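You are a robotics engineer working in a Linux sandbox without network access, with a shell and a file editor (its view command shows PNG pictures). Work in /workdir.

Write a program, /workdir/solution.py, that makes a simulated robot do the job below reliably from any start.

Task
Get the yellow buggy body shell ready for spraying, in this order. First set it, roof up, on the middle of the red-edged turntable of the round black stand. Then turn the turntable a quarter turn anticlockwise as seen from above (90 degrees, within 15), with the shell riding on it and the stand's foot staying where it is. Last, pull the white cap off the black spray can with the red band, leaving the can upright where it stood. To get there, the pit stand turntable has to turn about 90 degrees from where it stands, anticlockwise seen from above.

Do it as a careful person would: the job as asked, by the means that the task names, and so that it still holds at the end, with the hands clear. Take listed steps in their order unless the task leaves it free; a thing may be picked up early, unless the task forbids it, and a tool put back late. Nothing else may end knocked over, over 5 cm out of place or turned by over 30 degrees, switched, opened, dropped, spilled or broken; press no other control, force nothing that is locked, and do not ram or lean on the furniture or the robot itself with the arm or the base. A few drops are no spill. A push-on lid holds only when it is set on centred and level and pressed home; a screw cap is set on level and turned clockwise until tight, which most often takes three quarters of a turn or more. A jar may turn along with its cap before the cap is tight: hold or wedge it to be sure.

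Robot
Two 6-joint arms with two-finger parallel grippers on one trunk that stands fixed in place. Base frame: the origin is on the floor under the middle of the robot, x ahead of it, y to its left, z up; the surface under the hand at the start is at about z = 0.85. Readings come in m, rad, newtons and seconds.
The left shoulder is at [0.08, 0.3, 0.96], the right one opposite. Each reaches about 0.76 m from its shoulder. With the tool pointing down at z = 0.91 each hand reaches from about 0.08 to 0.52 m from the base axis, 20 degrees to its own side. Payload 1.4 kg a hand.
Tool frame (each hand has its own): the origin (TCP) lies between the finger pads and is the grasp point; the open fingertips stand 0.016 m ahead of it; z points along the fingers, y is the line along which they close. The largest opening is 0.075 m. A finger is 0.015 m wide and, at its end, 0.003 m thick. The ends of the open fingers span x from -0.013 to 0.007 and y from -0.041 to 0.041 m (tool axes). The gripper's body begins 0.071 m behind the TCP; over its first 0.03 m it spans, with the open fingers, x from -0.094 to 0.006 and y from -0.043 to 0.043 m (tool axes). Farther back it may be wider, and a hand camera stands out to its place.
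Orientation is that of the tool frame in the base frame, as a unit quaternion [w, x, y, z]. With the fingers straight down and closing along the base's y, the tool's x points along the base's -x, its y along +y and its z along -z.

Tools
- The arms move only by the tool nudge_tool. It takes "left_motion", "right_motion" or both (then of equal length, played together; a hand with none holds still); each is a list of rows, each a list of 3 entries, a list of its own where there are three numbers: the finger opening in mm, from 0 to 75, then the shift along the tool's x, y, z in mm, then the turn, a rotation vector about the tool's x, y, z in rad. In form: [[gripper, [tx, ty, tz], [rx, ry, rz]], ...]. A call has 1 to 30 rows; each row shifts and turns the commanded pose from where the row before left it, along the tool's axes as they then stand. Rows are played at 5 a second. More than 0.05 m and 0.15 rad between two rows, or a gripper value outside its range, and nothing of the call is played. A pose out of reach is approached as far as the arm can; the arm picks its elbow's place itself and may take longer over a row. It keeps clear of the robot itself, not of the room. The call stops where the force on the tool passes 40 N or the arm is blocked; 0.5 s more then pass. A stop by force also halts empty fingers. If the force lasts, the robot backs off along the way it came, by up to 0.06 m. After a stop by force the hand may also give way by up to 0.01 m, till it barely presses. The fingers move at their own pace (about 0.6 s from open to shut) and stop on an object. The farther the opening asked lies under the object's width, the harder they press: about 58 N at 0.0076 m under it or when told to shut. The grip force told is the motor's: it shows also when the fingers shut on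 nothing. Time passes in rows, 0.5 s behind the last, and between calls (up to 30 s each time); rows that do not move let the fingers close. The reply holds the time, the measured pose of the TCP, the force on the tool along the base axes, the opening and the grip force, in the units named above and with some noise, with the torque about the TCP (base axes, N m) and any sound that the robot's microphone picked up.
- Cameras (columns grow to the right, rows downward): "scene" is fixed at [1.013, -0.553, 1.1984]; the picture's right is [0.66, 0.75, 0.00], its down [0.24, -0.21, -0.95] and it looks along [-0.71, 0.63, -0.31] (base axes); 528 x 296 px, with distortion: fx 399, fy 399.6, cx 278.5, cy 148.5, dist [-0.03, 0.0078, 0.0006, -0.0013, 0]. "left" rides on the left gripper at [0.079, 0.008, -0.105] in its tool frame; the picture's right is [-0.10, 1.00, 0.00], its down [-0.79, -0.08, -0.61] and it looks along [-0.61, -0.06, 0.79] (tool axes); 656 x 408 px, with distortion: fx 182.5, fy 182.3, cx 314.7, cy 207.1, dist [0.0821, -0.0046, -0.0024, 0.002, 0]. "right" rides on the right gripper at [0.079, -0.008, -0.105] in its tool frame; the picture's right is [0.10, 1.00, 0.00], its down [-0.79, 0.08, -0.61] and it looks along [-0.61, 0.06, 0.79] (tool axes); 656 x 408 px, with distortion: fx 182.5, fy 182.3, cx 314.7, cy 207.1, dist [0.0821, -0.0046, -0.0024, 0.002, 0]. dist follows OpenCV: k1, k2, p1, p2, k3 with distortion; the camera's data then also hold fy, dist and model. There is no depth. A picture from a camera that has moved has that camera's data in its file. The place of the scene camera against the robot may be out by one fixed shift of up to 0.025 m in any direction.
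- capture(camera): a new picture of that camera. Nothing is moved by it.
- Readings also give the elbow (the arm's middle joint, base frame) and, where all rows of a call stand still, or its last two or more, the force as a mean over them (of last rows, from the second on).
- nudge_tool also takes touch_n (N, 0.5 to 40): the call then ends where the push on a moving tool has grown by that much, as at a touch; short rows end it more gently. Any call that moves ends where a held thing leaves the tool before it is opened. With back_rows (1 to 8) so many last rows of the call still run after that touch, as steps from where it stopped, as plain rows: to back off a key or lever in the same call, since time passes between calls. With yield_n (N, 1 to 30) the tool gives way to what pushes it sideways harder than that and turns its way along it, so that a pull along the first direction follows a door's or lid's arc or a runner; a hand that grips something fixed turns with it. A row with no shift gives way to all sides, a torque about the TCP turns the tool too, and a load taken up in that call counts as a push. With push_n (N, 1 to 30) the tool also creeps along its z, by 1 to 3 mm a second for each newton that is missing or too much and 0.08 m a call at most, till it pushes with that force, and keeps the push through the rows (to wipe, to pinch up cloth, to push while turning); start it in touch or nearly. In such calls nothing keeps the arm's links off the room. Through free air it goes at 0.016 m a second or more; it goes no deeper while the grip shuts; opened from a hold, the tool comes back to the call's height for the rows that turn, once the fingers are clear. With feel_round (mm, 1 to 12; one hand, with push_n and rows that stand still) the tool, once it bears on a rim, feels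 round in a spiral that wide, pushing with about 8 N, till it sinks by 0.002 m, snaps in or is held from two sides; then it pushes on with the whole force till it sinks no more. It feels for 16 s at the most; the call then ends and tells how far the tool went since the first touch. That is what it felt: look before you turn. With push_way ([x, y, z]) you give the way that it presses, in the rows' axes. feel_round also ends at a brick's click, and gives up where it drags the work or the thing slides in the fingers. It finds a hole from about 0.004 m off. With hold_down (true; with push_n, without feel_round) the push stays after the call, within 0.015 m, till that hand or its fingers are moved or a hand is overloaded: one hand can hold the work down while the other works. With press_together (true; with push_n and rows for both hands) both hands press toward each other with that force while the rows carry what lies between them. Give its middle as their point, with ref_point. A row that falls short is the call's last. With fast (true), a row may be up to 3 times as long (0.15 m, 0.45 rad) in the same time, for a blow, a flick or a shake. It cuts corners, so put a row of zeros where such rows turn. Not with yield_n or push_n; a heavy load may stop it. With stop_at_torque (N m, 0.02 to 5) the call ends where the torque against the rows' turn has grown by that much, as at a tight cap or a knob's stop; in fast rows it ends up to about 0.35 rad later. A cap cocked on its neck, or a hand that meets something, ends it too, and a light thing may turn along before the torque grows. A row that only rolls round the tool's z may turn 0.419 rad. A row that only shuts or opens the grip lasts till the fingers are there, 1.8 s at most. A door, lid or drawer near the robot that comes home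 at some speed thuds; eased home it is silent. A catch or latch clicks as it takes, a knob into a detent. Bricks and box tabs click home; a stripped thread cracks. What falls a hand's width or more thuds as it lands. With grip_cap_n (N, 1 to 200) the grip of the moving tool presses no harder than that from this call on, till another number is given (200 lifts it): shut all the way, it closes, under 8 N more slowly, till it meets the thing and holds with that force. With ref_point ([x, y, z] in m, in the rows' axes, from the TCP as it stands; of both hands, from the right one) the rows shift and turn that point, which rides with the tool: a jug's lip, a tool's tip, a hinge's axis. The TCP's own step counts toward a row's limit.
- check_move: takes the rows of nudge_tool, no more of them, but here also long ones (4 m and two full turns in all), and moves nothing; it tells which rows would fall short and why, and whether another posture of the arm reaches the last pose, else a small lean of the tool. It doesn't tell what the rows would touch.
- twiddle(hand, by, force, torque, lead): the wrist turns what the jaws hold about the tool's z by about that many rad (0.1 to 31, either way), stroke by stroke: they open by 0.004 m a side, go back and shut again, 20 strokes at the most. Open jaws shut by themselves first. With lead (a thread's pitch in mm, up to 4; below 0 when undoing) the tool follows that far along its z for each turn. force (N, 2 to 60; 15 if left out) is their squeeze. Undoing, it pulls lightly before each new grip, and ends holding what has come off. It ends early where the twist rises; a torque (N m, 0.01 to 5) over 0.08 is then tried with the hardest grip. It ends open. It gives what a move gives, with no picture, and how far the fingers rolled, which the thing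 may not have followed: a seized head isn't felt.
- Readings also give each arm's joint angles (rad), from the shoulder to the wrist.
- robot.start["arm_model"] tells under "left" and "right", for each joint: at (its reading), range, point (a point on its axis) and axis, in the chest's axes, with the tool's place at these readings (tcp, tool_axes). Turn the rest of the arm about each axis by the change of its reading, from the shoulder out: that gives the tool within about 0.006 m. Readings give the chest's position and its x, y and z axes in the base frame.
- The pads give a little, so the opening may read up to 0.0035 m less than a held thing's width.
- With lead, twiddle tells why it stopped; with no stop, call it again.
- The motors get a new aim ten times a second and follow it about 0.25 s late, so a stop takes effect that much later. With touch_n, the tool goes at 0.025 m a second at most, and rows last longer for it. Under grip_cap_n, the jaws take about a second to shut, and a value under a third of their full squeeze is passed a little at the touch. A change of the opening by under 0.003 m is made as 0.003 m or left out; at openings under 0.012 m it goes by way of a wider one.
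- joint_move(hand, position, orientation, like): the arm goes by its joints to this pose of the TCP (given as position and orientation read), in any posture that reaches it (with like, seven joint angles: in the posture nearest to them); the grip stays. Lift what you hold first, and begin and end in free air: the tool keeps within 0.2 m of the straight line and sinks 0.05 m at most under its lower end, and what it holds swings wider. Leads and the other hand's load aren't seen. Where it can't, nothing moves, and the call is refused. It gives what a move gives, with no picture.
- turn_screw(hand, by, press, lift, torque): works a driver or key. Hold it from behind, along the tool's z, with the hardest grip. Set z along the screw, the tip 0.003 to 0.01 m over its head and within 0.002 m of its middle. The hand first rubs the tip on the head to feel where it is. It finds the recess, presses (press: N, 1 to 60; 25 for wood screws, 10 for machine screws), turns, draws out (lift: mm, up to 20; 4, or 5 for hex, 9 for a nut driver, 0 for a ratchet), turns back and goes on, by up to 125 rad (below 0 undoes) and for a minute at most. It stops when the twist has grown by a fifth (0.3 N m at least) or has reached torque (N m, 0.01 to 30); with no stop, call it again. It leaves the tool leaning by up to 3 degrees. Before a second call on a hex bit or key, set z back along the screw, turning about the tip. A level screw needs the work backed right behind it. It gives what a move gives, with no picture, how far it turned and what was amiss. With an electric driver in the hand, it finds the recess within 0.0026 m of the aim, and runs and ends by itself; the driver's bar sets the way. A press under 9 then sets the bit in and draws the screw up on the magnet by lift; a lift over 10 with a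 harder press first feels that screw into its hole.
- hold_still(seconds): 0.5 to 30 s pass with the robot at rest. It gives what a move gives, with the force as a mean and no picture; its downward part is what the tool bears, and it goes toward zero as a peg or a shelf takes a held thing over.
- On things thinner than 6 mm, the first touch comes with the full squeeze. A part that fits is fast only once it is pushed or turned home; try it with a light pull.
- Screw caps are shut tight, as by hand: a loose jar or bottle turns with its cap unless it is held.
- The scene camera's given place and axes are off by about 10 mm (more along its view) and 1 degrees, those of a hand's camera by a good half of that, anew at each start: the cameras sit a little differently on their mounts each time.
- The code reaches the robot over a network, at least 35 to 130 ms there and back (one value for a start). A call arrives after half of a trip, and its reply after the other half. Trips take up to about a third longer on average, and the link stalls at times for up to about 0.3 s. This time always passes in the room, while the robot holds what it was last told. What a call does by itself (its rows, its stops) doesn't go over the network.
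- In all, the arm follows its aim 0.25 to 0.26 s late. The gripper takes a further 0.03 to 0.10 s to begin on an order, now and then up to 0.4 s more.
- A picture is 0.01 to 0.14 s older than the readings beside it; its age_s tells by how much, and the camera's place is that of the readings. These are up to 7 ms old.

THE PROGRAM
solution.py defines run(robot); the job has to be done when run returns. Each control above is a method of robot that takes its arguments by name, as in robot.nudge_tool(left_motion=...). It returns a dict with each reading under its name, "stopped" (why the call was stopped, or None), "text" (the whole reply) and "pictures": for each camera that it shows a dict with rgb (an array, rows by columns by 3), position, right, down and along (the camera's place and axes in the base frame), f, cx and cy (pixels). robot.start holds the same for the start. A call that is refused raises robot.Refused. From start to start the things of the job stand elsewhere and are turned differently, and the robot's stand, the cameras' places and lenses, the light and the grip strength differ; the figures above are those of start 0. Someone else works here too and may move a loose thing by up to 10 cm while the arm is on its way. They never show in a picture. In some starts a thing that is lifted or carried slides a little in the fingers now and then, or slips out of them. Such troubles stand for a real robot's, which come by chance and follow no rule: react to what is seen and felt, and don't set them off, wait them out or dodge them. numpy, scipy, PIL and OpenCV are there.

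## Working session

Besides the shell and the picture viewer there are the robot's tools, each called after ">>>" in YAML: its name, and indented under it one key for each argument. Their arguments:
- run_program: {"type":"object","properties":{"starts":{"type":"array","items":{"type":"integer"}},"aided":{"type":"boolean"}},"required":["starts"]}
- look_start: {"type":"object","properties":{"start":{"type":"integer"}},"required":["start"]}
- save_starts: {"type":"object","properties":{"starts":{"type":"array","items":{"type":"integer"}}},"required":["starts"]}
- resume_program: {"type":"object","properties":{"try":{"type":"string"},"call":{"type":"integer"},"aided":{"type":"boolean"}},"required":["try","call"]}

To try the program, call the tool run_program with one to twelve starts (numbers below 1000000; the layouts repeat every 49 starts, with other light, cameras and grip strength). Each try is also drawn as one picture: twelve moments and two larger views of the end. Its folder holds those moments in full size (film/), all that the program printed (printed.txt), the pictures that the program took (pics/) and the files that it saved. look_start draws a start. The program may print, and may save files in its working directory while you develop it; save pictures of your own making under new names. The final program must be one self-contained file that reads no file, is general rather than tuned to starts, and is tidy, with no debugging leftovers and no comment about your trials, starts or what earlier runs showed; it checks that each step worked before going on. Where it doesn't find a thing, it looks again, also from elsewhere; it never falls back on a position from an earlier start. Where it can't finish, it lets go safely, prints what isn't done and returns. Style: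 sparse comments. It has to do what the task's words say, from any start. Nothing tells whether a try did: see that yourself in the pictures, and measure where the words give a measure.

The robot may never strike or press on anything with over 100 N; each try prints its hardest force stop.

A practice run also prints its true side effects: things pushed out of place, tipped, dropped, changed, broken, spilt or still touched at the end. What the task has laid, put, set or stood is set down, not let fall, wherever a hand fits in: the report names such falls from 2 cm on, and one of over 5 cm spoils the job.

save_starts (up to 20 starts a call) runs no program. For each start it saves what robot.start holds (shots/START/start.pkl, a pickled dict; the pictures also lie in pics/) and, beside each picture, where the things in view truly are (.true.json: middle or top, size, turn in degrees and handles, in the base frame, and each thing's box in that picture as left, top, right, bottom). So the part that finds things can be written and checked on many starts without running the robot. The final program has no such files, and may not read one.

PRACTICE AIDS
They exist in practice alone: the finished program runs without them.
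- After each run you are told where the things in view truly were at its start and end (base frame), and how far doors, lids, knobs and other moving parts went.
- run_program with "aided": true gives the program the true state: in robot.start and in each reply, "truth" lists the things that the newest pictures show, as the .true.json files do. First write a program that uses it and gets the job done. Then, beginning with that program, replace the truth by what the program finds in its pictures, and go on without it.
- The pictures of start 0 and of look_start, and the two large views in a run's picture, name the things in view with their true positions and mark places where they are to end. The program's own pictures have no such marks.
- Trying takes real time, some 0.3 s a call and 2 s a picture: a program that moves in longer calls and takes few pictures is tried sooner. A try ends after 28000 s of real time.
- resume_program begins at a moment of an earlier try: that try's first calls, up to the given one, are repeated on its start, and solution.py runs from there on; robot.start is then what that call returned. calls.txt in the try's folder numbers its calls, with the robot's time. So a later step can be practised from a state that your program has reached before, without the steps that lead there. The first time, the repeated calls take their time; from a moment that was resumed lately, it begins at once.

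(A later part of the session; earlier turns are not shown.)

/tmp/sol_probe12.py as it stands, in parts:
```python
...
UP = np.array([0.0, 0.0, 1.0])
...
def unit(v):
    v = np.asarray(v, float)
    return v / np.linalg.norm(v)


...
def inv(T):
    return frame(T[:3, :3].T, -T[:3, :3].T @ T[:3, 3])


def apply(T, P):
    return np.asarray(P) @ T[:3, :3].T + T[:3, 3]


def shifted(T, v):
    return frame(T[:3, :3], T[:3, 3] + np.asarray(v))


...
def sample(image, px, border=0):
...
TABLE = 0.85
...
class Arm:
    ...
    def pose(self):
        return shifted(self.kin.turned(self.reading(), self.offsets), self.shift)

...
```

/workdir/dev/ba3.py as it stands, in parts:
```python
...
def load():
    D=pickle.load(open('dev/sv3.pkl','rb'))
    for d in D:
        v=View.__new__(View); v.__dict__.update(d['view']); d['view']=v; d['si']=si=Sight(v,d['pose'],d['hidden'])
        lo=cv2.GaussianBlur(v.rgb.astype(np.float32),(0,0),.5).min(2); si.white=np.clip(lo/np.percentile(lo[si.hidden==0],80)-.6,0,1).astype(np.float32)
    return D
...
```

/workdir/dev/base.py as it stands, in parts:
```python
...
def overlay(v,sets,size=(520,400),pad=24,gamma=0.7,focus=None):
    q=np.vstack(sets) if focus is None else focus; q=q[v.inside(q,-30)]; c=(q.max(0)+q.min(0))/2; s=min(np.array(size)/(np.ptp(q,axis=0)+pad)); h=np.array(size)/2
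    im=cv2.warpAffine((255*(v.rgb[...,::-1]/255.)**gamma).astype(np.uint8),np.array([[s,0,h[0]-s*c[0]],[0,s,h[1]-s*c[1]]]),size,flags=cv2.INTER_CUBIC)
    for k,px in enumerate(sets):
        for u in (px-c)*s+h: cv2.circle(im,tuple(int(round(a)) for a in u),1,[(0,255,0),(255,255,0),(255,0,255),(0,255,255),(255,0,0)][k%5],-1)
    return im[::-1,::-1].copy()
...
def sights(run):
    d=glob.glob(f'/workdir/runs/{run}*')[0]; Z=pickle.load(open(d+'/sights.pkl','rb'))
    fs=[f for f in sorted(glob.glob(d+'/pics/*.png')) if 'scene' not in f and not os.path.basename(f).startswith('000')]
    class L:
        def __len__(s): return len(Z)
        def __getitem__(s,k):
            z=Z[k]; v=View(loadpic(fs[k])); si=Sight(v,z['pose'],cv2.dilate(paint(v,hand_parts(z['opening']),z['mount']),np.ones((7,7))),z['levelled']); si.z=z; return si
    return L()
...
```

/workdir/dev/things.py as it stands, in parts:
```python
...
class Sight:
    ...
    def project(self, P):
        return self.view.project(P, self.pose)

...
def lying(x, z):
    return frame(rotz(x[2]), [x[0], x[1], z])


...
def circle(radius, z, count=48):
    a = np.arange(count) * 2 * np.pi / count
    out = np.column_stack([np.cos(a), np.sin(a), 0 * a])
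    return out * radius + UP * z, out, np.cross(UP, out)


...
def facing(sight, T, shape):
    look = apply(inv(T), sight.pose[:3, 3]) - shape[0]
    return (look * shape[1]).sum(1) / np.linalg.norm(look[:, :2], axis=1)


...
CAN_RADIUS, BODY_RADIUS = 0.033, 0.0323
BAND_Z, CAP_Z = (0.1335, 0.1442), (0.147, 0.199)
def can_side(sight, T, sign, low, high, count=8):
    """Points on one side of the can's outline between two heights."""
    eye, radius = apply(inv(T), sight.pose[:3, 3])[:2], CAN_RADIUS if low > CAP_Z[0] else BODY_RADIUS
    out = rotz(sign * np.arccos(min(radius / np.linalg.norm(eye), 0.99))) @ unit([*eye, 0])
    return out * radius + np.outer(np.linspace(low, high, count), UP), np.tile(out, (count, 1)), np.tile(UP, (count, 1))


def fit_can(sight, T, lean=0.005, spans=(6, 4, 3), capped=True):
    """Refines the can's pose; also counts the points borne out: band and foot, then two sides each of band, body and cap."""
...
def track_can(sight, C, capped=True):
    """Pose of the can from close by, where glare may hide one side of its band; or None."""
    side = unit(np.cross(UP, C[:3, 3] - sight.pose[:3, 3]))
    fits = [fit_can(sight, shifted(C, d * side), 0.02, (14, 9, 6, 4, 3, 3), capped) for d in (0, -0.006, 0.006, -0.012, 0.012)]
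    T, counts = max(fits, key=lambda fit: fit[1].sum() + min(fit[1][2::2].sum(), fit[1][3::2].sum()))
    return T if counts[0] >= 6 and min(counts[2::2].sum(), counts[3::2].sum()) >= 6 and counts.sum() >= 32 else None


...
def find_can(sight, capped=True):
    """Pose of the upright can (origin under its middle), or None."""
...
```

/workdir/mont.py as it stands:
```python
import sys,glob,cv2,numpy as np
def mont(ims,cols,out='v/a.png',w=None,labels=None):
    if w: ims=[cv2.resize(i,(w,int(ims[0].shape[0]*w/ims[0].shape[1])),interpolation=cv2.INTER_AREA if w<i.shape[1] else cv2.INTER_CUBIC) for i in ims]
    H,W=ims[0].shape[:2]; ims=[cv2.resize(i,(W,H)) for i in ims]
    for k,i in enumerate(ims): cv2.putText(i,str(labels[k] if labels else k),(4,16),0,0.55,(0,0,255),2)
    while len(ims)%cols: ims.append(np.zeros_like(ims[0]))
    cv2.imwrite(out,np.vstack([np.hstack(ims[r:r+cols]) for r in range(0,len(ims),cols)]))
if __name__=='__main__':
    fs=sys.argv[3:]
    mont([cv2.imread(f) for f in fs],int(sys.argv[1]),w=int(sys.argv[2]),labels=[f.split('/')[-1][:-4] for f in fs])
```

View /workdir/v/a.png

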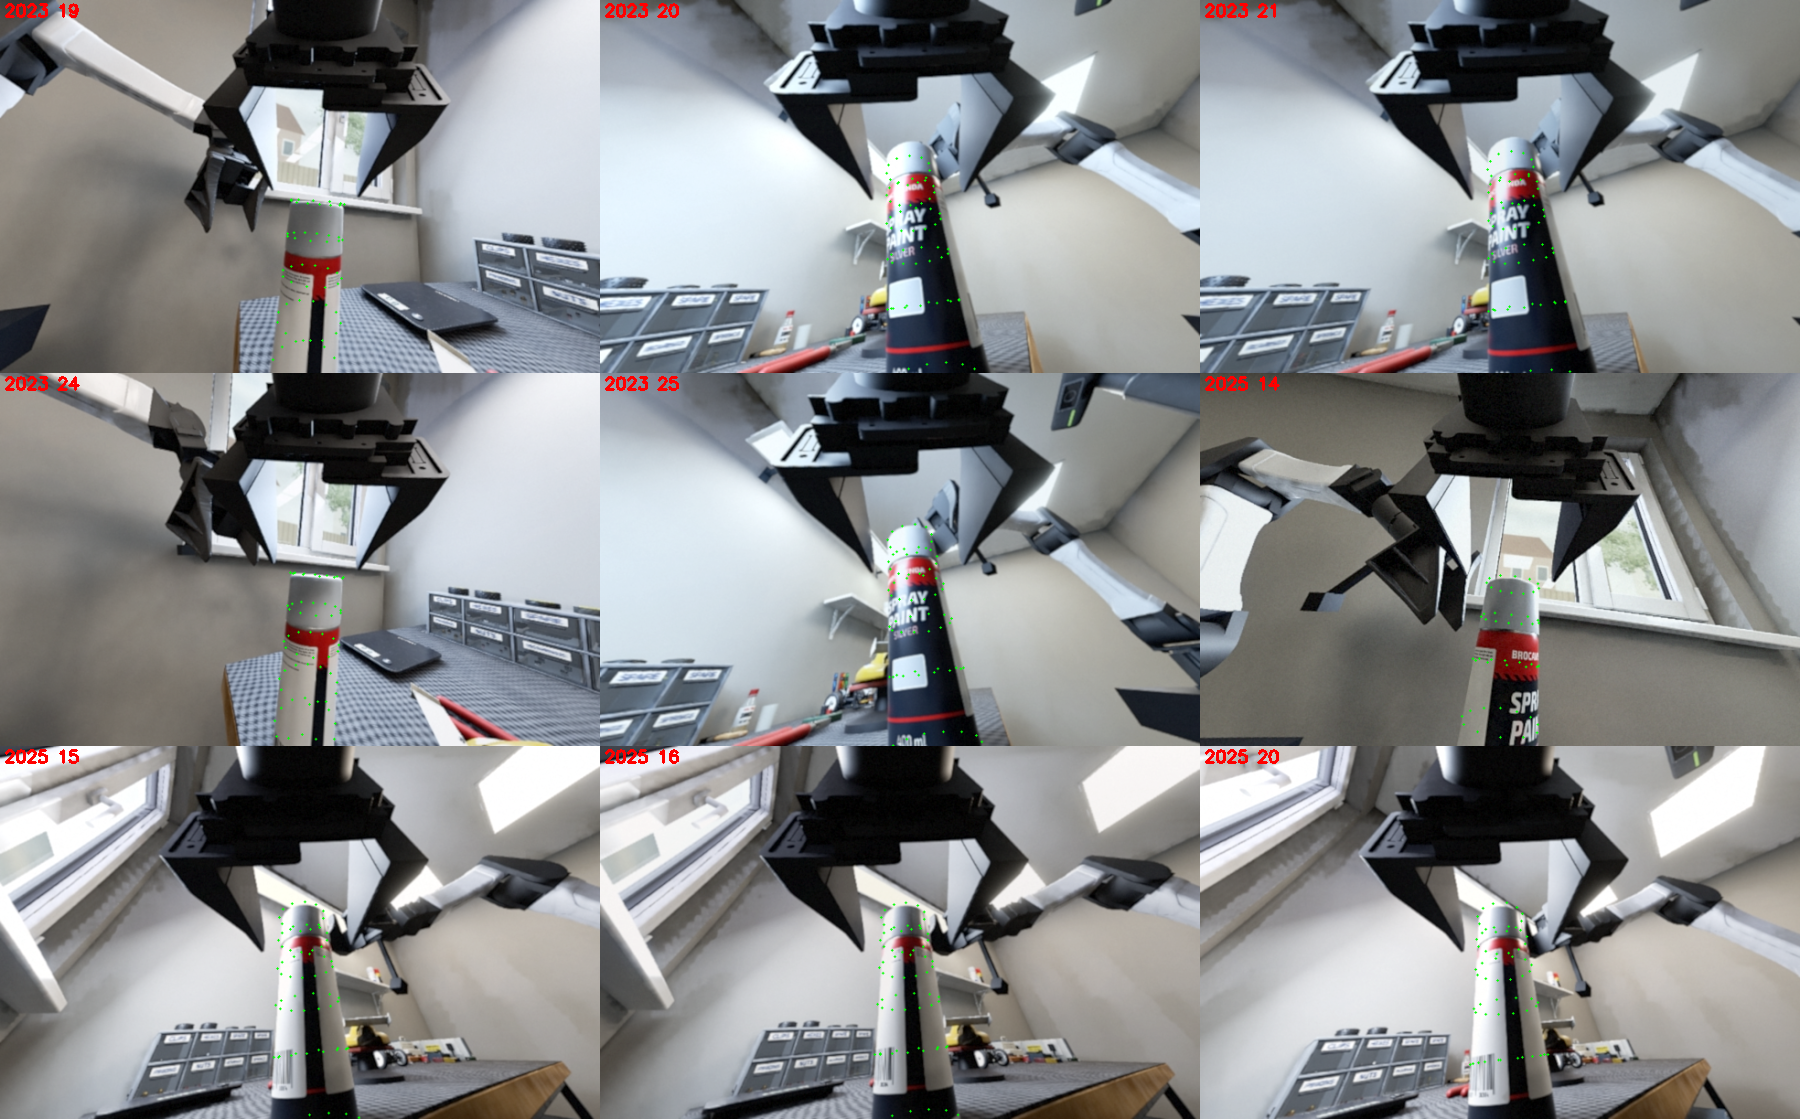

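```bash
cd /workdir; export OMP_NUM_THREADS=1; sed -n '/^def edge_set/,/^def fit_stand/p;/^def find_can/,$p' dev/things.py; cat dev/edges.py; cat > dev/t1.py <<'E'
exec(open('dev/base.py').read())
ims=[];lab=[]
def sides(si,F):
    return [si.project(apply(F,np.vstack([can_side(si,F,s,0.0,0.145,24)[0] for s in (1,-1)]+[can_side(si,F,s,0.148,0.199,8)[0] for s in (1,-1)]+[(lambda b:b[0][facing(si,F,b)>0])(circle(BODY_RADIUS,z)) for z in (BAND_Z[1],0.0042)])))]
for run,ks,c in (('067_start2023',[18,21,23,25],(0.4964,0.1185)),):
    Z=sights(run)
    for k in ks:
        si=Z[k]; C=lying([*c,0],TABLE)
        F=track_can(si,C) if k in(21,25) else find_can(si)
        print(run,k,F[:3,3],np.degrees(F[:2,2]).round(1), si.pose[:3,3], fit_can(si,F,0.02,(3,))[1])
        ims.append(overlay(si.view,sides(si,F),size=(450,800),pad=40)); lab.append(f'{run[-4:]} {k}')
mont(ims,4,labels=lab,w=450)
E
python3 dev/t1.py
```

```text
def edge_set(sight, T, shape, toward=None):
    """Pixels of a model edge and its normals in the picture, signed by a direction of the model."""
    P, out, run = shape
    px, t = sight.normals(apply(T, P), run @ T[:3, :3].T)
    n = t[:, ::-1] * [1, -1]
    way = sight.normals(apply(T, P), (out if toward is None else toward + 0 * out) @ T[:3, :3].T)[1]
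    return px, n * np.sign((n * way).sum(1))[:, None]


def facing(sight, T, shape):
    look = apply(inv(T), sight.pose[:3, 3]) - shape[0]
    return (look * shape[1]).sum(1) / np.linalg.norm(look[:, :2], axis=1)


def fit_edges(sight, T, features, sigma, spans):
    """Fits a model given as features(T, span) -> [(shape, toward, search, which points)]; tells which points hold."""
    x = np.zeros(6)
    for span in spans:
        found = []
        for k, (shape, toward, search, use) in enumerate(features(nudge(T, x), span)):
            px, n = edge_set(sight, nudge(T, x), shape, toward)
            use = use & sight.shows(px)
            if use.any():
                d, clear = search(px[use], n[use], span)
                found.append((shape[0][use], px[use] + n[use] * d[:, None], n[use], np.clip(clear, 0, 1) ** 2, np.full(use.sum(), k)))
        if not found:
            return T, np.zeros(0, bool), np.zeros(0, int)
        P, goal, n, w, kind = (np.concatenate(a) for a in zip(*found))
        x, r = fit_step(lambda x: sight.project(apply(nudge(T, x), P)), x, goal, n, w / 2, sigma, 0.4 * span)
    return nudge(T, x), (abs(r) < 1.5) & (w > 0.15), kind


def fit_stand(sight, T, spans=(5, 4, 3, 3), turn=1e-4):
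def find_can(sight, capped=True):
    """Pose of the upright can (origin under its middle), or None."""
    x, y = np.arange(0.2, 0.85, 0.003), np.arange(-0.45, 0.5, 0.003)
    C = np.dstack([*np.meshgrid(x, y, indexing="ij"), np.full((len(x), len(y)), TABLE)])
    to = (sight.pose[:3, 3] - C) * [1, 1, 0]
    far = np.linalg.norm(to, axis=-1, keepdims=True)
    to /= far + 1e-9
    side = np.cross(UP, to)
    red = sight.red * (sight.hidden == 0)
    at = lambda a, r, z: sample(red, sight.project(C + r * (np.cos(a) * to + np.sin(a) * side) + UP * z))
    score = sum(at(a, CAN_RADIUS, BAND_Z[1] - 0.003) + at(a, CAN_RADIUS, BAND_Z[0] + 0.003)
                - at(a, CAN_RADIUS, BAND_Z[1] + 0.006) - at(a, CAN_RADIUS, 0.1) for a in np.linspace(-1.1, 1.1, 5)) / 10
    score -= sum(at(s * 1.45, CAN_RADIUS + 0.005, np.mean(BAND_Z)) for s in (1, -1)) / 4
    score[far[..., 0] < 0.06] = 0
    for i, j in peaks(score, 6, 4):
        if score[i, j] > 0.3:
            T, counts = fit_can(sight, frame(p=C[i, j]), capped=capped)
            sides = min(np.maximum(counts[2:4], counts[10:12]).min(), counts[2:4].max())
            whole = sight.shows(sight.project(apply(T, circle(CAN_RADIUS + 0.002, BAND_Z[0])[0]))).all()
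            behind = sight.view.on_plane(sight.project(apply(T, np.outer(np.linspace(0, 0.14, 15), UP))), TABLE, sight.pose)
            solid = sample(sight.bare, on_map(behind)).sum() < 2
            outlined = counts[0] >= 8 and counts[1:].sum() >= 22 and (sides >= 3 or counts[4:10].sum() >= 40)
            if outlined and whole and solid and (not capped or white_cap(sight, T)):
                return T
    return None
def nudge(T, x):
    return frame(rot(x[3:6]) @ T[:3, :3], T[:3, 3] + x[:3])


def slopes(image, px, normal, span, soft):
    t = np.arange(-span - 2, span + 2.01, 0.5)
    tangent = normal[:, ::-1] * [1, -1]
    line = px[:, None] + normal[:, None] * t[:, None]
    profile = sum(sample(image, line + s * tangent[:, None]) for s in (-1, 0, 1)) / 3
    return t[3:-3], -gaussian_filter1d(profile, 2 * soft, axis=1, order=1)[:, 3:-3] * 5 * soft


def crests(t, drop, span):
    i = 1 + np.argmax((drop * (1 - 0.4 * (t / span) ** 2))[:, 1:-1], axis=1)
    a, b, c = (drop[np.arange(len(drop)), i + k] for k in (-1, 0, 1))
    return t[i] + 0.25 * np.clip((a - c) / np.minimum(a - 2 * b + c, -1e-9), -1, 1), b


def find_edges(image, px, normal, span, soft=0.8):
    """Along each outward normal: offset (px) and height of the clearest drop of the image."""
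    return crests(*slopes(image, px, normal, span, soft), span)


def find_line(image, px, normal, span):
    """The same for one straight edge of any colours through all the points."""
    t, drop = slopes(image, px, normal, span, 0.8)
    return crests(t, np.tile(abs(np.median(drop, axis=0)).mean(-1), (len(px), 1)), span)


def fit_step(pixels, x, goal, normal, weight, sigma, scale):
    """Robust Gauss-Newton: the parameters, near 0 by sigma, that bring pixels(x) onto the edges at goal."""
    across = lambda x: ((pixels(x) - goal) * normal).sum(1)
    r = across(x)
    J = np.column_stack([(across(x + e * 1e-5) - r) / 1e-5 for e in np.eye(len(x))])
    prior = np.diag(1 / np.asarray(sigma) ** 2)
    step = np.zeros(len(x))
    for _ in range(6):
        w = weight / (1 + ((r + J @ step) / scale) ** 2) ** 2 / scale ** 2
        step = -np.linalg.solve((J.T * w) @ J + prior, (J.T * w) @ r + prior @ x)
    return x + step, r + J @ step
067_start2023 18 [0.4993 0.0966 0.8493] [0.  0.1] [0.3494 0.4012 1.0056] [18  5  8  8  0  8  0  0  0  0  8  8]
067_start2023 21 [0.5004 0.117  0.8469] [-0.2 -0.2] [0.4279 0.2842 0.8831] [7 0 5 8 8 8 8 8 8 0 8 0]
067_start2023 23 [0.4823 0.1382 0.8514] [0.1 0.1] [0.3543 0.3823 1.0641] [18 15  8  8  8  8  0  0  0  0  0  8]
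067_start2023 25 [0.4923 0.1163 0.8505] [-0.5  0.2] [0.4444 0.2984 0.8827] [13  0  8  7  8  0  8  8  8  8  8  0]
```

View /workdir/v/a.png

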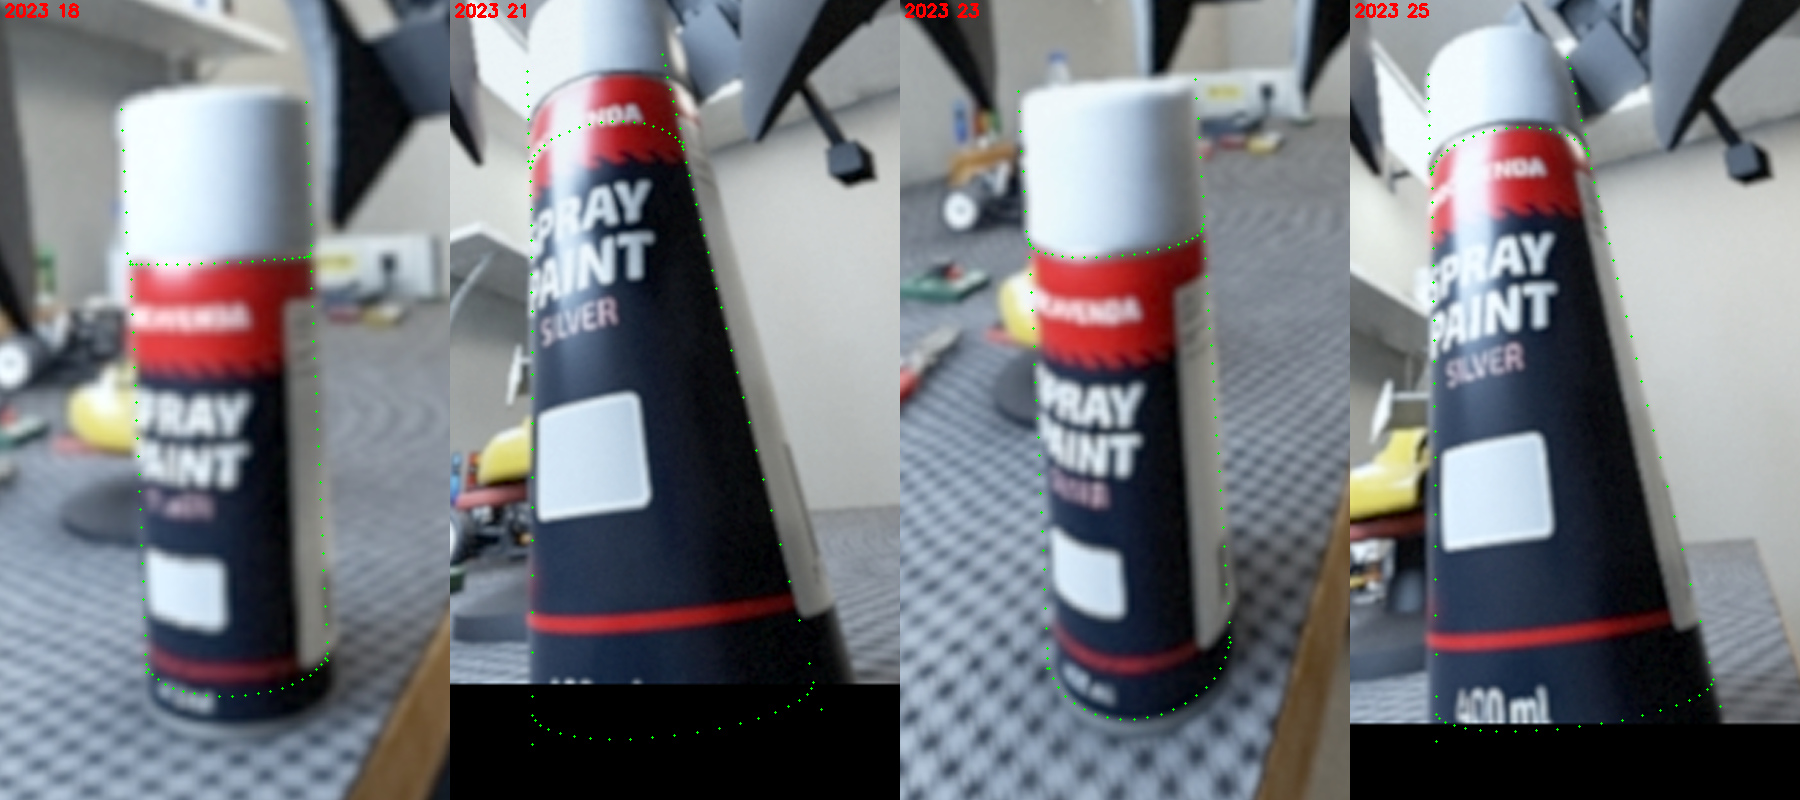

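```bash
cd /workdir; export OMP_NUM_THREADS=1; ls -d runs/*/sights.pkl | wc -l; grep -l "^track" runs/*/log.txt | wc -l; grep -h "^track" runs/*/log.txt | wc -l;  grep -h "spot can" runs/0[4-6]*/log.txt | wc -l; grep -l "^track" runs/*/log.txt | tr '\n' ' '; ls dev; du -sh runs
```

```text
128
66
310
697
runs/016_start4/log.txt runs/020_start23/log.txt runs/020_start4/log.txt runs/020_start6/log.txt runs/022_start17/log.txt runs/022_start18/log.txt runs/023_start12/log.txt runs/023_start18/log.txt runs/023_start8/log.txt runs/024_start11/log.txt runs/024_start14/log.txt runs/024_start19/log.txt runs/024_start21/log.txt runs/024_start9/log.txt runs/027_start108/log.txt runs/027_start113/log.txt runs/027_start114/log.txt runs/027_start18/log.txt runs/027_start9/log.txt runs/035_start100/log.txt runs/035_start108/log.txt runs/035_start113/log.txt runs/035_start116/log.txt runs/035_start120/log.txt runs/035_start125/log.txt runs/036_start111/log.txt runs/036_start133/log.txt runs/036_start136/log.txt runs/036_start139/log.txt runs/038_start105/log.txt runs/038_start107/log.txt runs/038_start111/log.txt runs/038_start140/log.txt runs/042_start1007/log.txt runs/042_start1013/log.txt runs/042_start1019/log.txt runs/042_start1025/log.txt runs/042_start1031/log.txt runs/042_start1037/log.txt runs/042_start1043/log.txt runs/042_start1049/log.txt runs/042_start1061/log.txt runs/042_start1067/log.txt runs/042_start1073/log.txt runs/060_start2009/log.txt runs/060_start2010/log.txt runs/060_start2011/log.txt runs/060_start2012/log.txt runs/060_start2013/log.txt runs/060_start2014/log.txt runs/060_start2016/log.txt runs/060_start2017/log.txt runs/060_start2018/log.txt runs/060_start2019/log.txt runs/060_start2020/log.txt runs/066_start2019/log.txt runs/067_start2021/log.txt runs/067_start2022/log.txt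 runs/067_start2023/log.txt runs/067_start2024/log.txt runs/067_start2025/log.txt runs/067_start2026/log.txt runs/067_start2027/log.txt runs/067_start2028/log.txt runs/067_start2031/log.txt runs/067_start2032/log.txt arm.py
arm0.py
arm_c10.py
arm_c6.py
ba2.py
ba3.pkl
ba3.py
bare042.pkl
base.py
bench.py
bench_c10.py
body.py
cal.pkl
cam.py
cov.npy
dbg.py
dry.py
dry.sh
e1.py
e2.py
e3.py
e4.py
e5.py
e6.py
e7.py
e8.py
e9.py
edges.py
fing.pkl
fing_ba.py
guard.pkl
hand.py
holds.pkl
job.py
job1.py
job2.py
job_c10.py
job_c11.py
job_c12.py
job_c13.py
job_c6.py
kin.py
kin_c6.py
leans.pkl
leanset.pkl
lg.sh
mkset.py
plan.py
plan1.py
plan_c10.py
plan_c12.py
plan_c13.py
plan_c6.py
probe10.py
probe11.py
probe12.py
probe13.py
probe14.py
probe15.py
probe16.py
probe17.py
probe18.py
probe9.py
rows.pkl
rs.pkl
rt.py
runviews.py
set.pkl
set_bare.pkl
set_cov.pkl
sh0.npy
sh1.npy
shell0.py
shell_ba.py
shelldata.py
shellp.pkl
shellviews.py
stand_cache.pkl
sub.py
sv.pkl
sv.py
sv2.pkl
sv3.pkl
t1.py
t10.py
t100.py
t101.py
t102.py
t11.py
t110.py
t111.py
t112.py
t113.py
t12.py
t120.py
t121.py
t13.py
t130.py
t131.py
t132.py
t133.py
t134.py
t135.py
t2.py
t20.py
t21.py
t22.py
t23.py
t24.py
t3.py
t30.py
t31.py
t32.py
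t33.py
t34.py
t35.py
t36.py
t37.py
t38.py
t39.py
t4.py
t40.py
t41.py
t42.py
t43.py
t44.py
t45.py
t46.py
t47.py
t48.py
t49.py
t5.py
t50.py
t51.py
t52.py
t53.py
t54.py
t6.py
t60.py
t61.py
t62.py
t63.py
t64.py
t65.py
t66.py
t67.py
t68.py
t69.py
t7.py
t70.py
t71.py
t8.py
t80.py
t81.py
t82.py
t83.py
t84.py
t85.py
t86.py
t87.py
t88.py
t89.py
t9.py
t90.py
t91.py
t92.py
t93.py
t94.py
t95.py
t96.py
t97.py
t98.py
t99.py
t_kin.py
t_reach.py
things.py
things0.py
things1.py
things2.py
things3.py
things_c10.py
things_c13.py
things_c6.py
truetool.pkl
weave.py
x1.py
2.7G	runs
```

```bash
cd /workdir; export OMP_NUM_THREADS=1; cat > dev/t2.py <<'E'
exec(open('dev/base.py').read())
items=[]
for f in sorted(glob.glob('runs/0[2-6]*/log.txt')):
    run=f.split('/')[1]
    if run<'023' or run.startswith('066'): continue
    L=open(f).read().split('\n'); k=None; off=False
    for i,l in enumerate(L):
        m=re.match(r'#(\d+) look (\w+)',l)
        if m: k=int(m[1]); side=m[2]
        if l.startswith('cap up') or l.startswith('cap lifted'): off=True
        if l.startswith('  spot can [') :
            c=np.array(l.split('[')[1].split(']')[0].split(),float)
            if L[i+1].startswith('track'):
                d=np.array(L[i+1].split('[')[1].split(']')[0].split(),float)/1000
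                items.append((run,k,side,'track',c,c[:2]-d,not off))
            else: items.append((run,k,side,'find',c,None,not off))
pickle.dump(items,open('dev/canitems.pkl','wb'))
print(len(items),sum(a[3]=='track' for a in items))
part=int(sys.argv[1]); out=[]; Z={}
t0=time.time()
for n,(run,k,side,kind,c,prior,capped) in enumerate([a for a in items if a[3]=='track']):
    if n%2!=part: continue
    if run not in Z: Z={run:sights(run)}
    try: si=Z[run][k]
    except Exception as e: continue
    C=lying([*c[:2],0],TABLE); to=unit((C-si.pose)[:3,3]*[1,1,0]); sd=np.cross(UP,to)
    fits=[(a,b,*fit_can(si,shifted(C,a*to+b*sd),0.02,(14,9,6,4,3,3),capped)) for a in (0,-.012,.012,-.024,.024) for b in (0,-.006,.006,-.012,.012)]
    out.append((run,k,side,C,to,fits,si.z.get('truth',{}).get('red spray paint can')))
pickle.dump(out,open(f'dev/canfits{part}.pkl','wb')); print(len(out),time.time()-t0)
E
python3 dev/t2.py 0 & python3 dev/t2.py 1; wait
```

```text
1020 276
138 106.3237316608429
1020 276
138 107.67248821258545
```

```bash
cd /workdir; export OMP_NUM_THREADS=1; cat > dev/t3.py <<'E'
exec(open('dev/base.py').read())
out=sum((pickle.load(open(f'dev/canfits{p}.pkl','rb')) for p in (0,1)),[])
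old=lambda c:c.sum()+min(c[2::2].sum(),c[3::2].sum())
ims=[];lab=[]
for w in (0,2):
  print('band weight',w)
  sc=lambda c:old(c)+w*c[0]
  for run,k,side,C,to,fits,tr in sorted(out,key=lambda o:o[:2]):
    b=max(fits,key=lambda f:sc(f[3]))
    h=.112 if side=='left' else .181
    d=(apply(b[2],UP*h)-C[:3,3]); dd,ds=d[:2]@to[:2],d@np.cross(UP,to)
    if abs(dd)>.005 or abs(ds)>.002:
        o=max([f for f in fits if f[0]==0],key=lambda f:old(f[3]))
        print(run,k,side,f'{dd*1000:.1f} {ds*1000:.1f}',b[3],'| old',o[3])
E
python3 dev/t3.py
```

```text
band weight 0
023_start12 25 left 7.5 1.0 [13  0  7  8  8  8  8  8  8  8  8  0] | old [12  0  8  8  8  7  8  8  8  8  8  0]
023_start18 39 left 5.3 1.1 [12  0  4  0  8  8  8  8  8  0  8  0] | old [12  0  3  0  8  8  8  8  8  0  8  0]
023_start18 49 left 5.9 1.2 [13  0  5  0  8  8  8  8  8  0  8  0] | old [12  0  4  0  8  8  8  8  8  0  8  0]
023_start18 59 left 6.4 1.4 [13  0  5  0  8  8  8  8  8  0  8  0] | old [11  0  3  0  8  8  8  8  8  0  8  0]
023_start18 69 left 28.2 -5.0 [0 0 8 0 8 8 8 8 8 8 0 0] | old [11  0  3  0  8  8  8  8  8  0  8  0]
023_start18 79 left 27.2 -4.8 [0 0 8 0 8 8 8 8 8 8 0 0] | old [12  0  3  0  8  8  8  8  8  0  8  0]
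023_start18 88 left 30.6 -5.7 [0 0 8 0 8 8 8 8 8 8 0 0] | old [11  0  0  0  8  8  8  8  8  0  8  0]
023_start18 99 left 8.3 -1.7 [13  0  7  0  8  8  8  8  8  0  8  0] | old [12  0  6  0  8  8  8  8  8  0  8  0]
023_start18 120 left -10.9 2.0 [13  0  1  0  8  8  8  8  8  0  8  8] | old [13  0  0  0  8  8  8  8  8  0  8  8]
023_start18 143 left 5.7 -1.0 [14  0  6  0  8  8  8  8  8  0  8  8] | old [12  0  6  0  8  8  8  8  8  0  0  8]
023_start8 27 left -5.2 0.9 [13  0  8  5  8  7  0  0  8  8  0  0] | old [12  0  8  6  0  0  0  0  8  8  0  0]
024_start14 23 left 29.9 6.2 [8 0 7 8 8 0 8 8 8 8 8 0] | old [11  0  8  8  8  0  0  8  0  8  8  0]
024_start14 24 left 33.5 6.2 [7 0 8 8 8 0 8 8 8 8 8 0] | old [11  0  8  8  8  0  0  8  0  8  8  0]
024_start19 6 left -9.7 1.6 [13  0  8  8  8  8  8  8  8  8  8  8] | old [11  0  8  1  8  8  8  8  8  8  8  0]
027_start113 14 left 7.7 -1.5 [11  0  8  0  8  8  8  8  8  8  8  0] | old [12  0  8  8  8  7  8  8  8  0  8  0]
027_start113 15 left 8.3 -1.4 [11  0  8  0  8  8  8  8  8  8  8  0] | old [11  0  8  8  8  7  8  8  8  0  8  0]
027_start18 39 left -7.3 -1.9 [9 0 8 5 0 8 0 8 0 0 8 8] | old [12  0  5  6  0  0  8  8  0  0  0  0]
035_start113 14 right 6.1 0.9 [18  0  8  8  0  0  4  5  8  8  8  8] | old [18  0  8  8  0  0  3  4  8  8  8  8]
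036_start111 17 right 5.0 1.1 [18  0  8  8  0  0  4  6  8  8  8  8] | old [18  0  8  8  0  0  4  6  8  8  8  8]
036_start111 26 left 42.3 7.4 [8 0 8 8 8 8 8 8 8 8 0 0] | old [11  0  7  0  8  7  0  8  0  0  0  0]
036_start111 27 left 43.2 8.2 [7 0 7 5 8 8 8 0 8 0 0 0] | old [9 0 8 0 0 8 0 8 0 0 0 0]
038_start105 17 right 9.4 1.4 [17  0  3  8  0  0  3  5  8  8  8  8] | old [17  0  8  8  0  0  3  4  8  8  0  8]
038_start140 16 right 32.6 5.8 [18  0  0  8  0  0  5  6  8  8  0  8] | old [17  0  8  8  0  0  0  4  0  8  0  8]
042_start1013 22 left -7.7 -1.4 [8 0 8 8 8 7 8 8 8 8 8 0] | old [8 0 8 8 8 7 8 8 8 8 8 0]
042_start1049 13 right 12.4 1.9 [17  0  7  8  0  0  5  6  0  8  0  8] | old [15  0  0  8  0  0  3  5  8  8  0  8]
060_start2012 26 right 6.1 1.0 [18  0  8  8  0  0  0  0  8  0  8  8] | old [17  0  8  8  0  0  2  0  8  0  0  8]
067_start2022 17 right -5.1 -0.9 [18  0  8  8  0  0  0  4  0  8  8  8] | old [18  0  8  8  0  0  0  4  0  8  8  8]
067_start2023 21 left -23.5 -3.9 [12  0  6  8  8  8  0  8  8  8  8  0] | old [7 0 5 8 8 8 8 8 8 0 8 0]
067_start2023 25 left -6.1 1.1 [14  0  7  8  8  8  8  8  8  7  8  0] | old [14  0  8  8  8  0  8  8  8  8  8  0]
band weight 2
023_start12 25 left 7.5 1.0 [13  0  7  8  8  8  8  8  8  8  8  0] | old [12  0  8  8  8  7  8  8  8  8  8  0]
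023_start18 39 left 5.3 1.1 [12  0  4  0  8  8  8  8  8  0  8  0] | old [12  0  3  0  8  8  8  8  8  0  8  0]
023_start18 49 left 5.9 1.2 [13  0  5  0  8  8  8  8  8  0  8  0] | old [12  0  4  0  8  8  8  8  8  0  8  0]
023_start18 59 left 6.4 1.4 [13  0  5  0  8  8  8  8  8  0  8  0] | old [11  0  3  0  8  8  8  8  8  0  8  0]
023_start18 99 left 8.3 -1.7 [13  0  7  0  8  8  8  8  8  0  8  0] | old [12  0  6  0  8  8  8  8  8  0  8  0]
023_start18 120 left -10.9 2.0 [13  0  1  0  8  8  8  8  8  0  8  8] | old [13  0  0  0  8  8  8  8  8  0  8  8]
023_start18 143 left 5.7 -1.0 [14  0  6  0  8  8  8  8  8  0  8  8] | old [12  0  6  0  8  8  8  8  8  0  0  8]
023_start8 27 left -5.2 0.9 [13  0  8  5  8  7  0  0  8  8  0  0] | old [12  0  8  6  0  0  0  0  8  8  0  0]
024_start14 23 left 29.9 6.2 [8 0 7 8 8 0 8 8 8 8 8 0] | old [11  0  8  8  8  0  0  8  0  8  8  0]
024_start14 24 left 33.5 6.2 [7 0 8 8 8 0 8 8 8 8 8 0] | old [11  0  8  8  8  0  0  8  0  8  8  0]
024_start19 6 left -9.7 1.6 [13  0  8  8  8  8  8  8  8  8  8  8] | old [11  0  8  1  8  8  8  8  8  8  8  0]
027_start113 15 left 8.3 -1.4 [11  0  8  0  8  8  8  8  8  8  8  0] | old [11  0  8  8  8  7  8  8  8  0  8  0]
027_start18 39 left -7.3 -1.9 [9 0 8 5 0 8 0 8 0 0 8 8] | old [12  0  5  6  0  0  8  8  0  0  0  0]
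035_start113 14 right 6.1 0.9 [18  0  8  8  0  0  4  5  8  8  8  8] | old [18  0  8  8  0  0  3  4  8  8  8  8]
035_start125 16 left 16.5 3.0 [12  0  1  8  8  8  8  8  8  8  8  0] | old [9 0 8 8 8 7 8 8 8 8 8 0]
036_start111 17 right 5.0 1.1 [18  0  8  8  0  0  4  6  8  8  8  8] | old [18  0  8  8  0  0  4  6  8  8  8  8]
036_start111 26 left 42.3 7.4 [8 0 8 8 8 8 8 8 8 8 0 0] | old [11  0  7  0  8  7  0  8  0  0  0  0]
036_start111 27 left 43.2 8.2 [7 0 7 5 8 8 8 0 8 0 0 0] | old [9 0 8 0 0 8 0 8 0 0 0 0]
038_start105 17 right 9.4 1.4 [17  0  3  8  0  0  3  5  8  8  8  8] | old [17  0  8  8  0  0  3  4  8  8  0  8]
038_start111 14 left 27.0 -4.8 [14  0  8  1  8  8  8  0  8  8  8  0] | old [11  0  8  1  8  8  8  8  8  8  0  0]
038_start140 16 right 32.6 5.8 [18  0  0  8  0  0  5  6  8  8  0  8] | old [17  0  8  8  0  0  0  4  0  8  0  8]
042_start1013 22 left -7.7 -1.4 [8 0 8 8 8 7 8 8 8 8 8 0] | old [8 0 8 8 8 7 8 8 8 8 8 0]
042_start1025 14 left 7.5 -1.6 [12  0  5  0  0  0  0  8  8  8  8  0] | old [11  0  8  0  0  8  0  0  8  0  8  0]
042_start1043 18 right 5.2 -0.5 [18  0  8  7  0  0  7  0  8  0  8  0] | old [17  0  8  8  0  0  6  0  8  0  8  0]
042_start1049 13 right 12.4 1.9 [17  0  7  8  0  0  5  6  0  8  0  8] | old [15  0  0  8  0  0  3  5  8  8  0  8]
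060_start2012 26 right 6.1 1.0 [18  0  8  8  0  0  0  0  8  0  8  8] | old [17  0  8  8  0  0  2  0  8  0  0  8]
067_start2022 14 left 26.7 -4.8 [15  0  8  2  8  7  8  0  8  8  8  0] | old [9 0 8 0 8 7 8 8 8 8 0 0]
067_start2022 17 right -5.1 -0.9 [18  0  8  8  0  0  0  4  0  8  8  8] | old [18  0  8  8  0  0  0  4  0  8  8  8]
067_start2023 20 left -23.4 -4.8 [12  0  7  6  8  8  0  8  8  8  8  0] | old [7 0 5 8 8 8 8 8 8 8 8 0]
067_start2023 21 left -23.5 -3.9 [12  0  6  8  8  8  0  8  8  8  8  0] | old [7 0 5 8 8 8 8 8 8 0 8 0]
067_start2023 25 left -6.1 1.1 [14  0  7  8  8  8  8  8  8  7  8  0] | old [14  0  8  8  8  0  8  8  8  8  8  0]
```

```bash
cd /workdir; export OMP_NUM_THREADS=1; cat > dev/t4.py <<'E'
exec(open('dev/base.py').read())
items=pickle.load(open('dev/canitems.pkl','rb'))
ims=[];lab=[];seen=set()
for run,k,side,kind,c,prior,capped in items:
    if kind!='find' or run<'060' or run in seen or not capped: continue
    si=sights(run)[k]
    if np.linalg.norm(si.pose[:2,3]-c[:2])>.25 or not si.levelled: continue
    T=find_can(si)
    if T is None: continue
    cn=fit_can(si,T,spans=(3,))[1]
    if cn[1]<13: continue
    seen.add(run)
    e=apply(inv(T),si.pose[:3,3]); a0=np.arctan2(e[1],e[0])
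    A,Zz=np.meshgrid(a0+np.linspace(-1.3,1.3,170),np.arange(0.205,-0.005,-0.00025))
    P=np.dstack([BODY_RADIUS*np.cos(A),BODY_RADIUS*np.sin(A),Zz])
    im=(255*(sample(si.view.rgb,si.project(apply(T,P)))[...,::-1]/255.)**.7).astype(np.uint8).copy()
    for z in range(0,201,10): y=int((205-z)*4); cv2.line(im,(0,y),(8,y),(0,255,0)); cv2.putText(im,str(z),(10,y+4),0,.35,(0,255,0))
    ims.append(im); lab.append(run[-4:])
    if len(ims)==10: break
cv2.imwrite('v/a.png',np.hstack(ims))
E
python3 dev/t4.py
```

```text
(no output)
```

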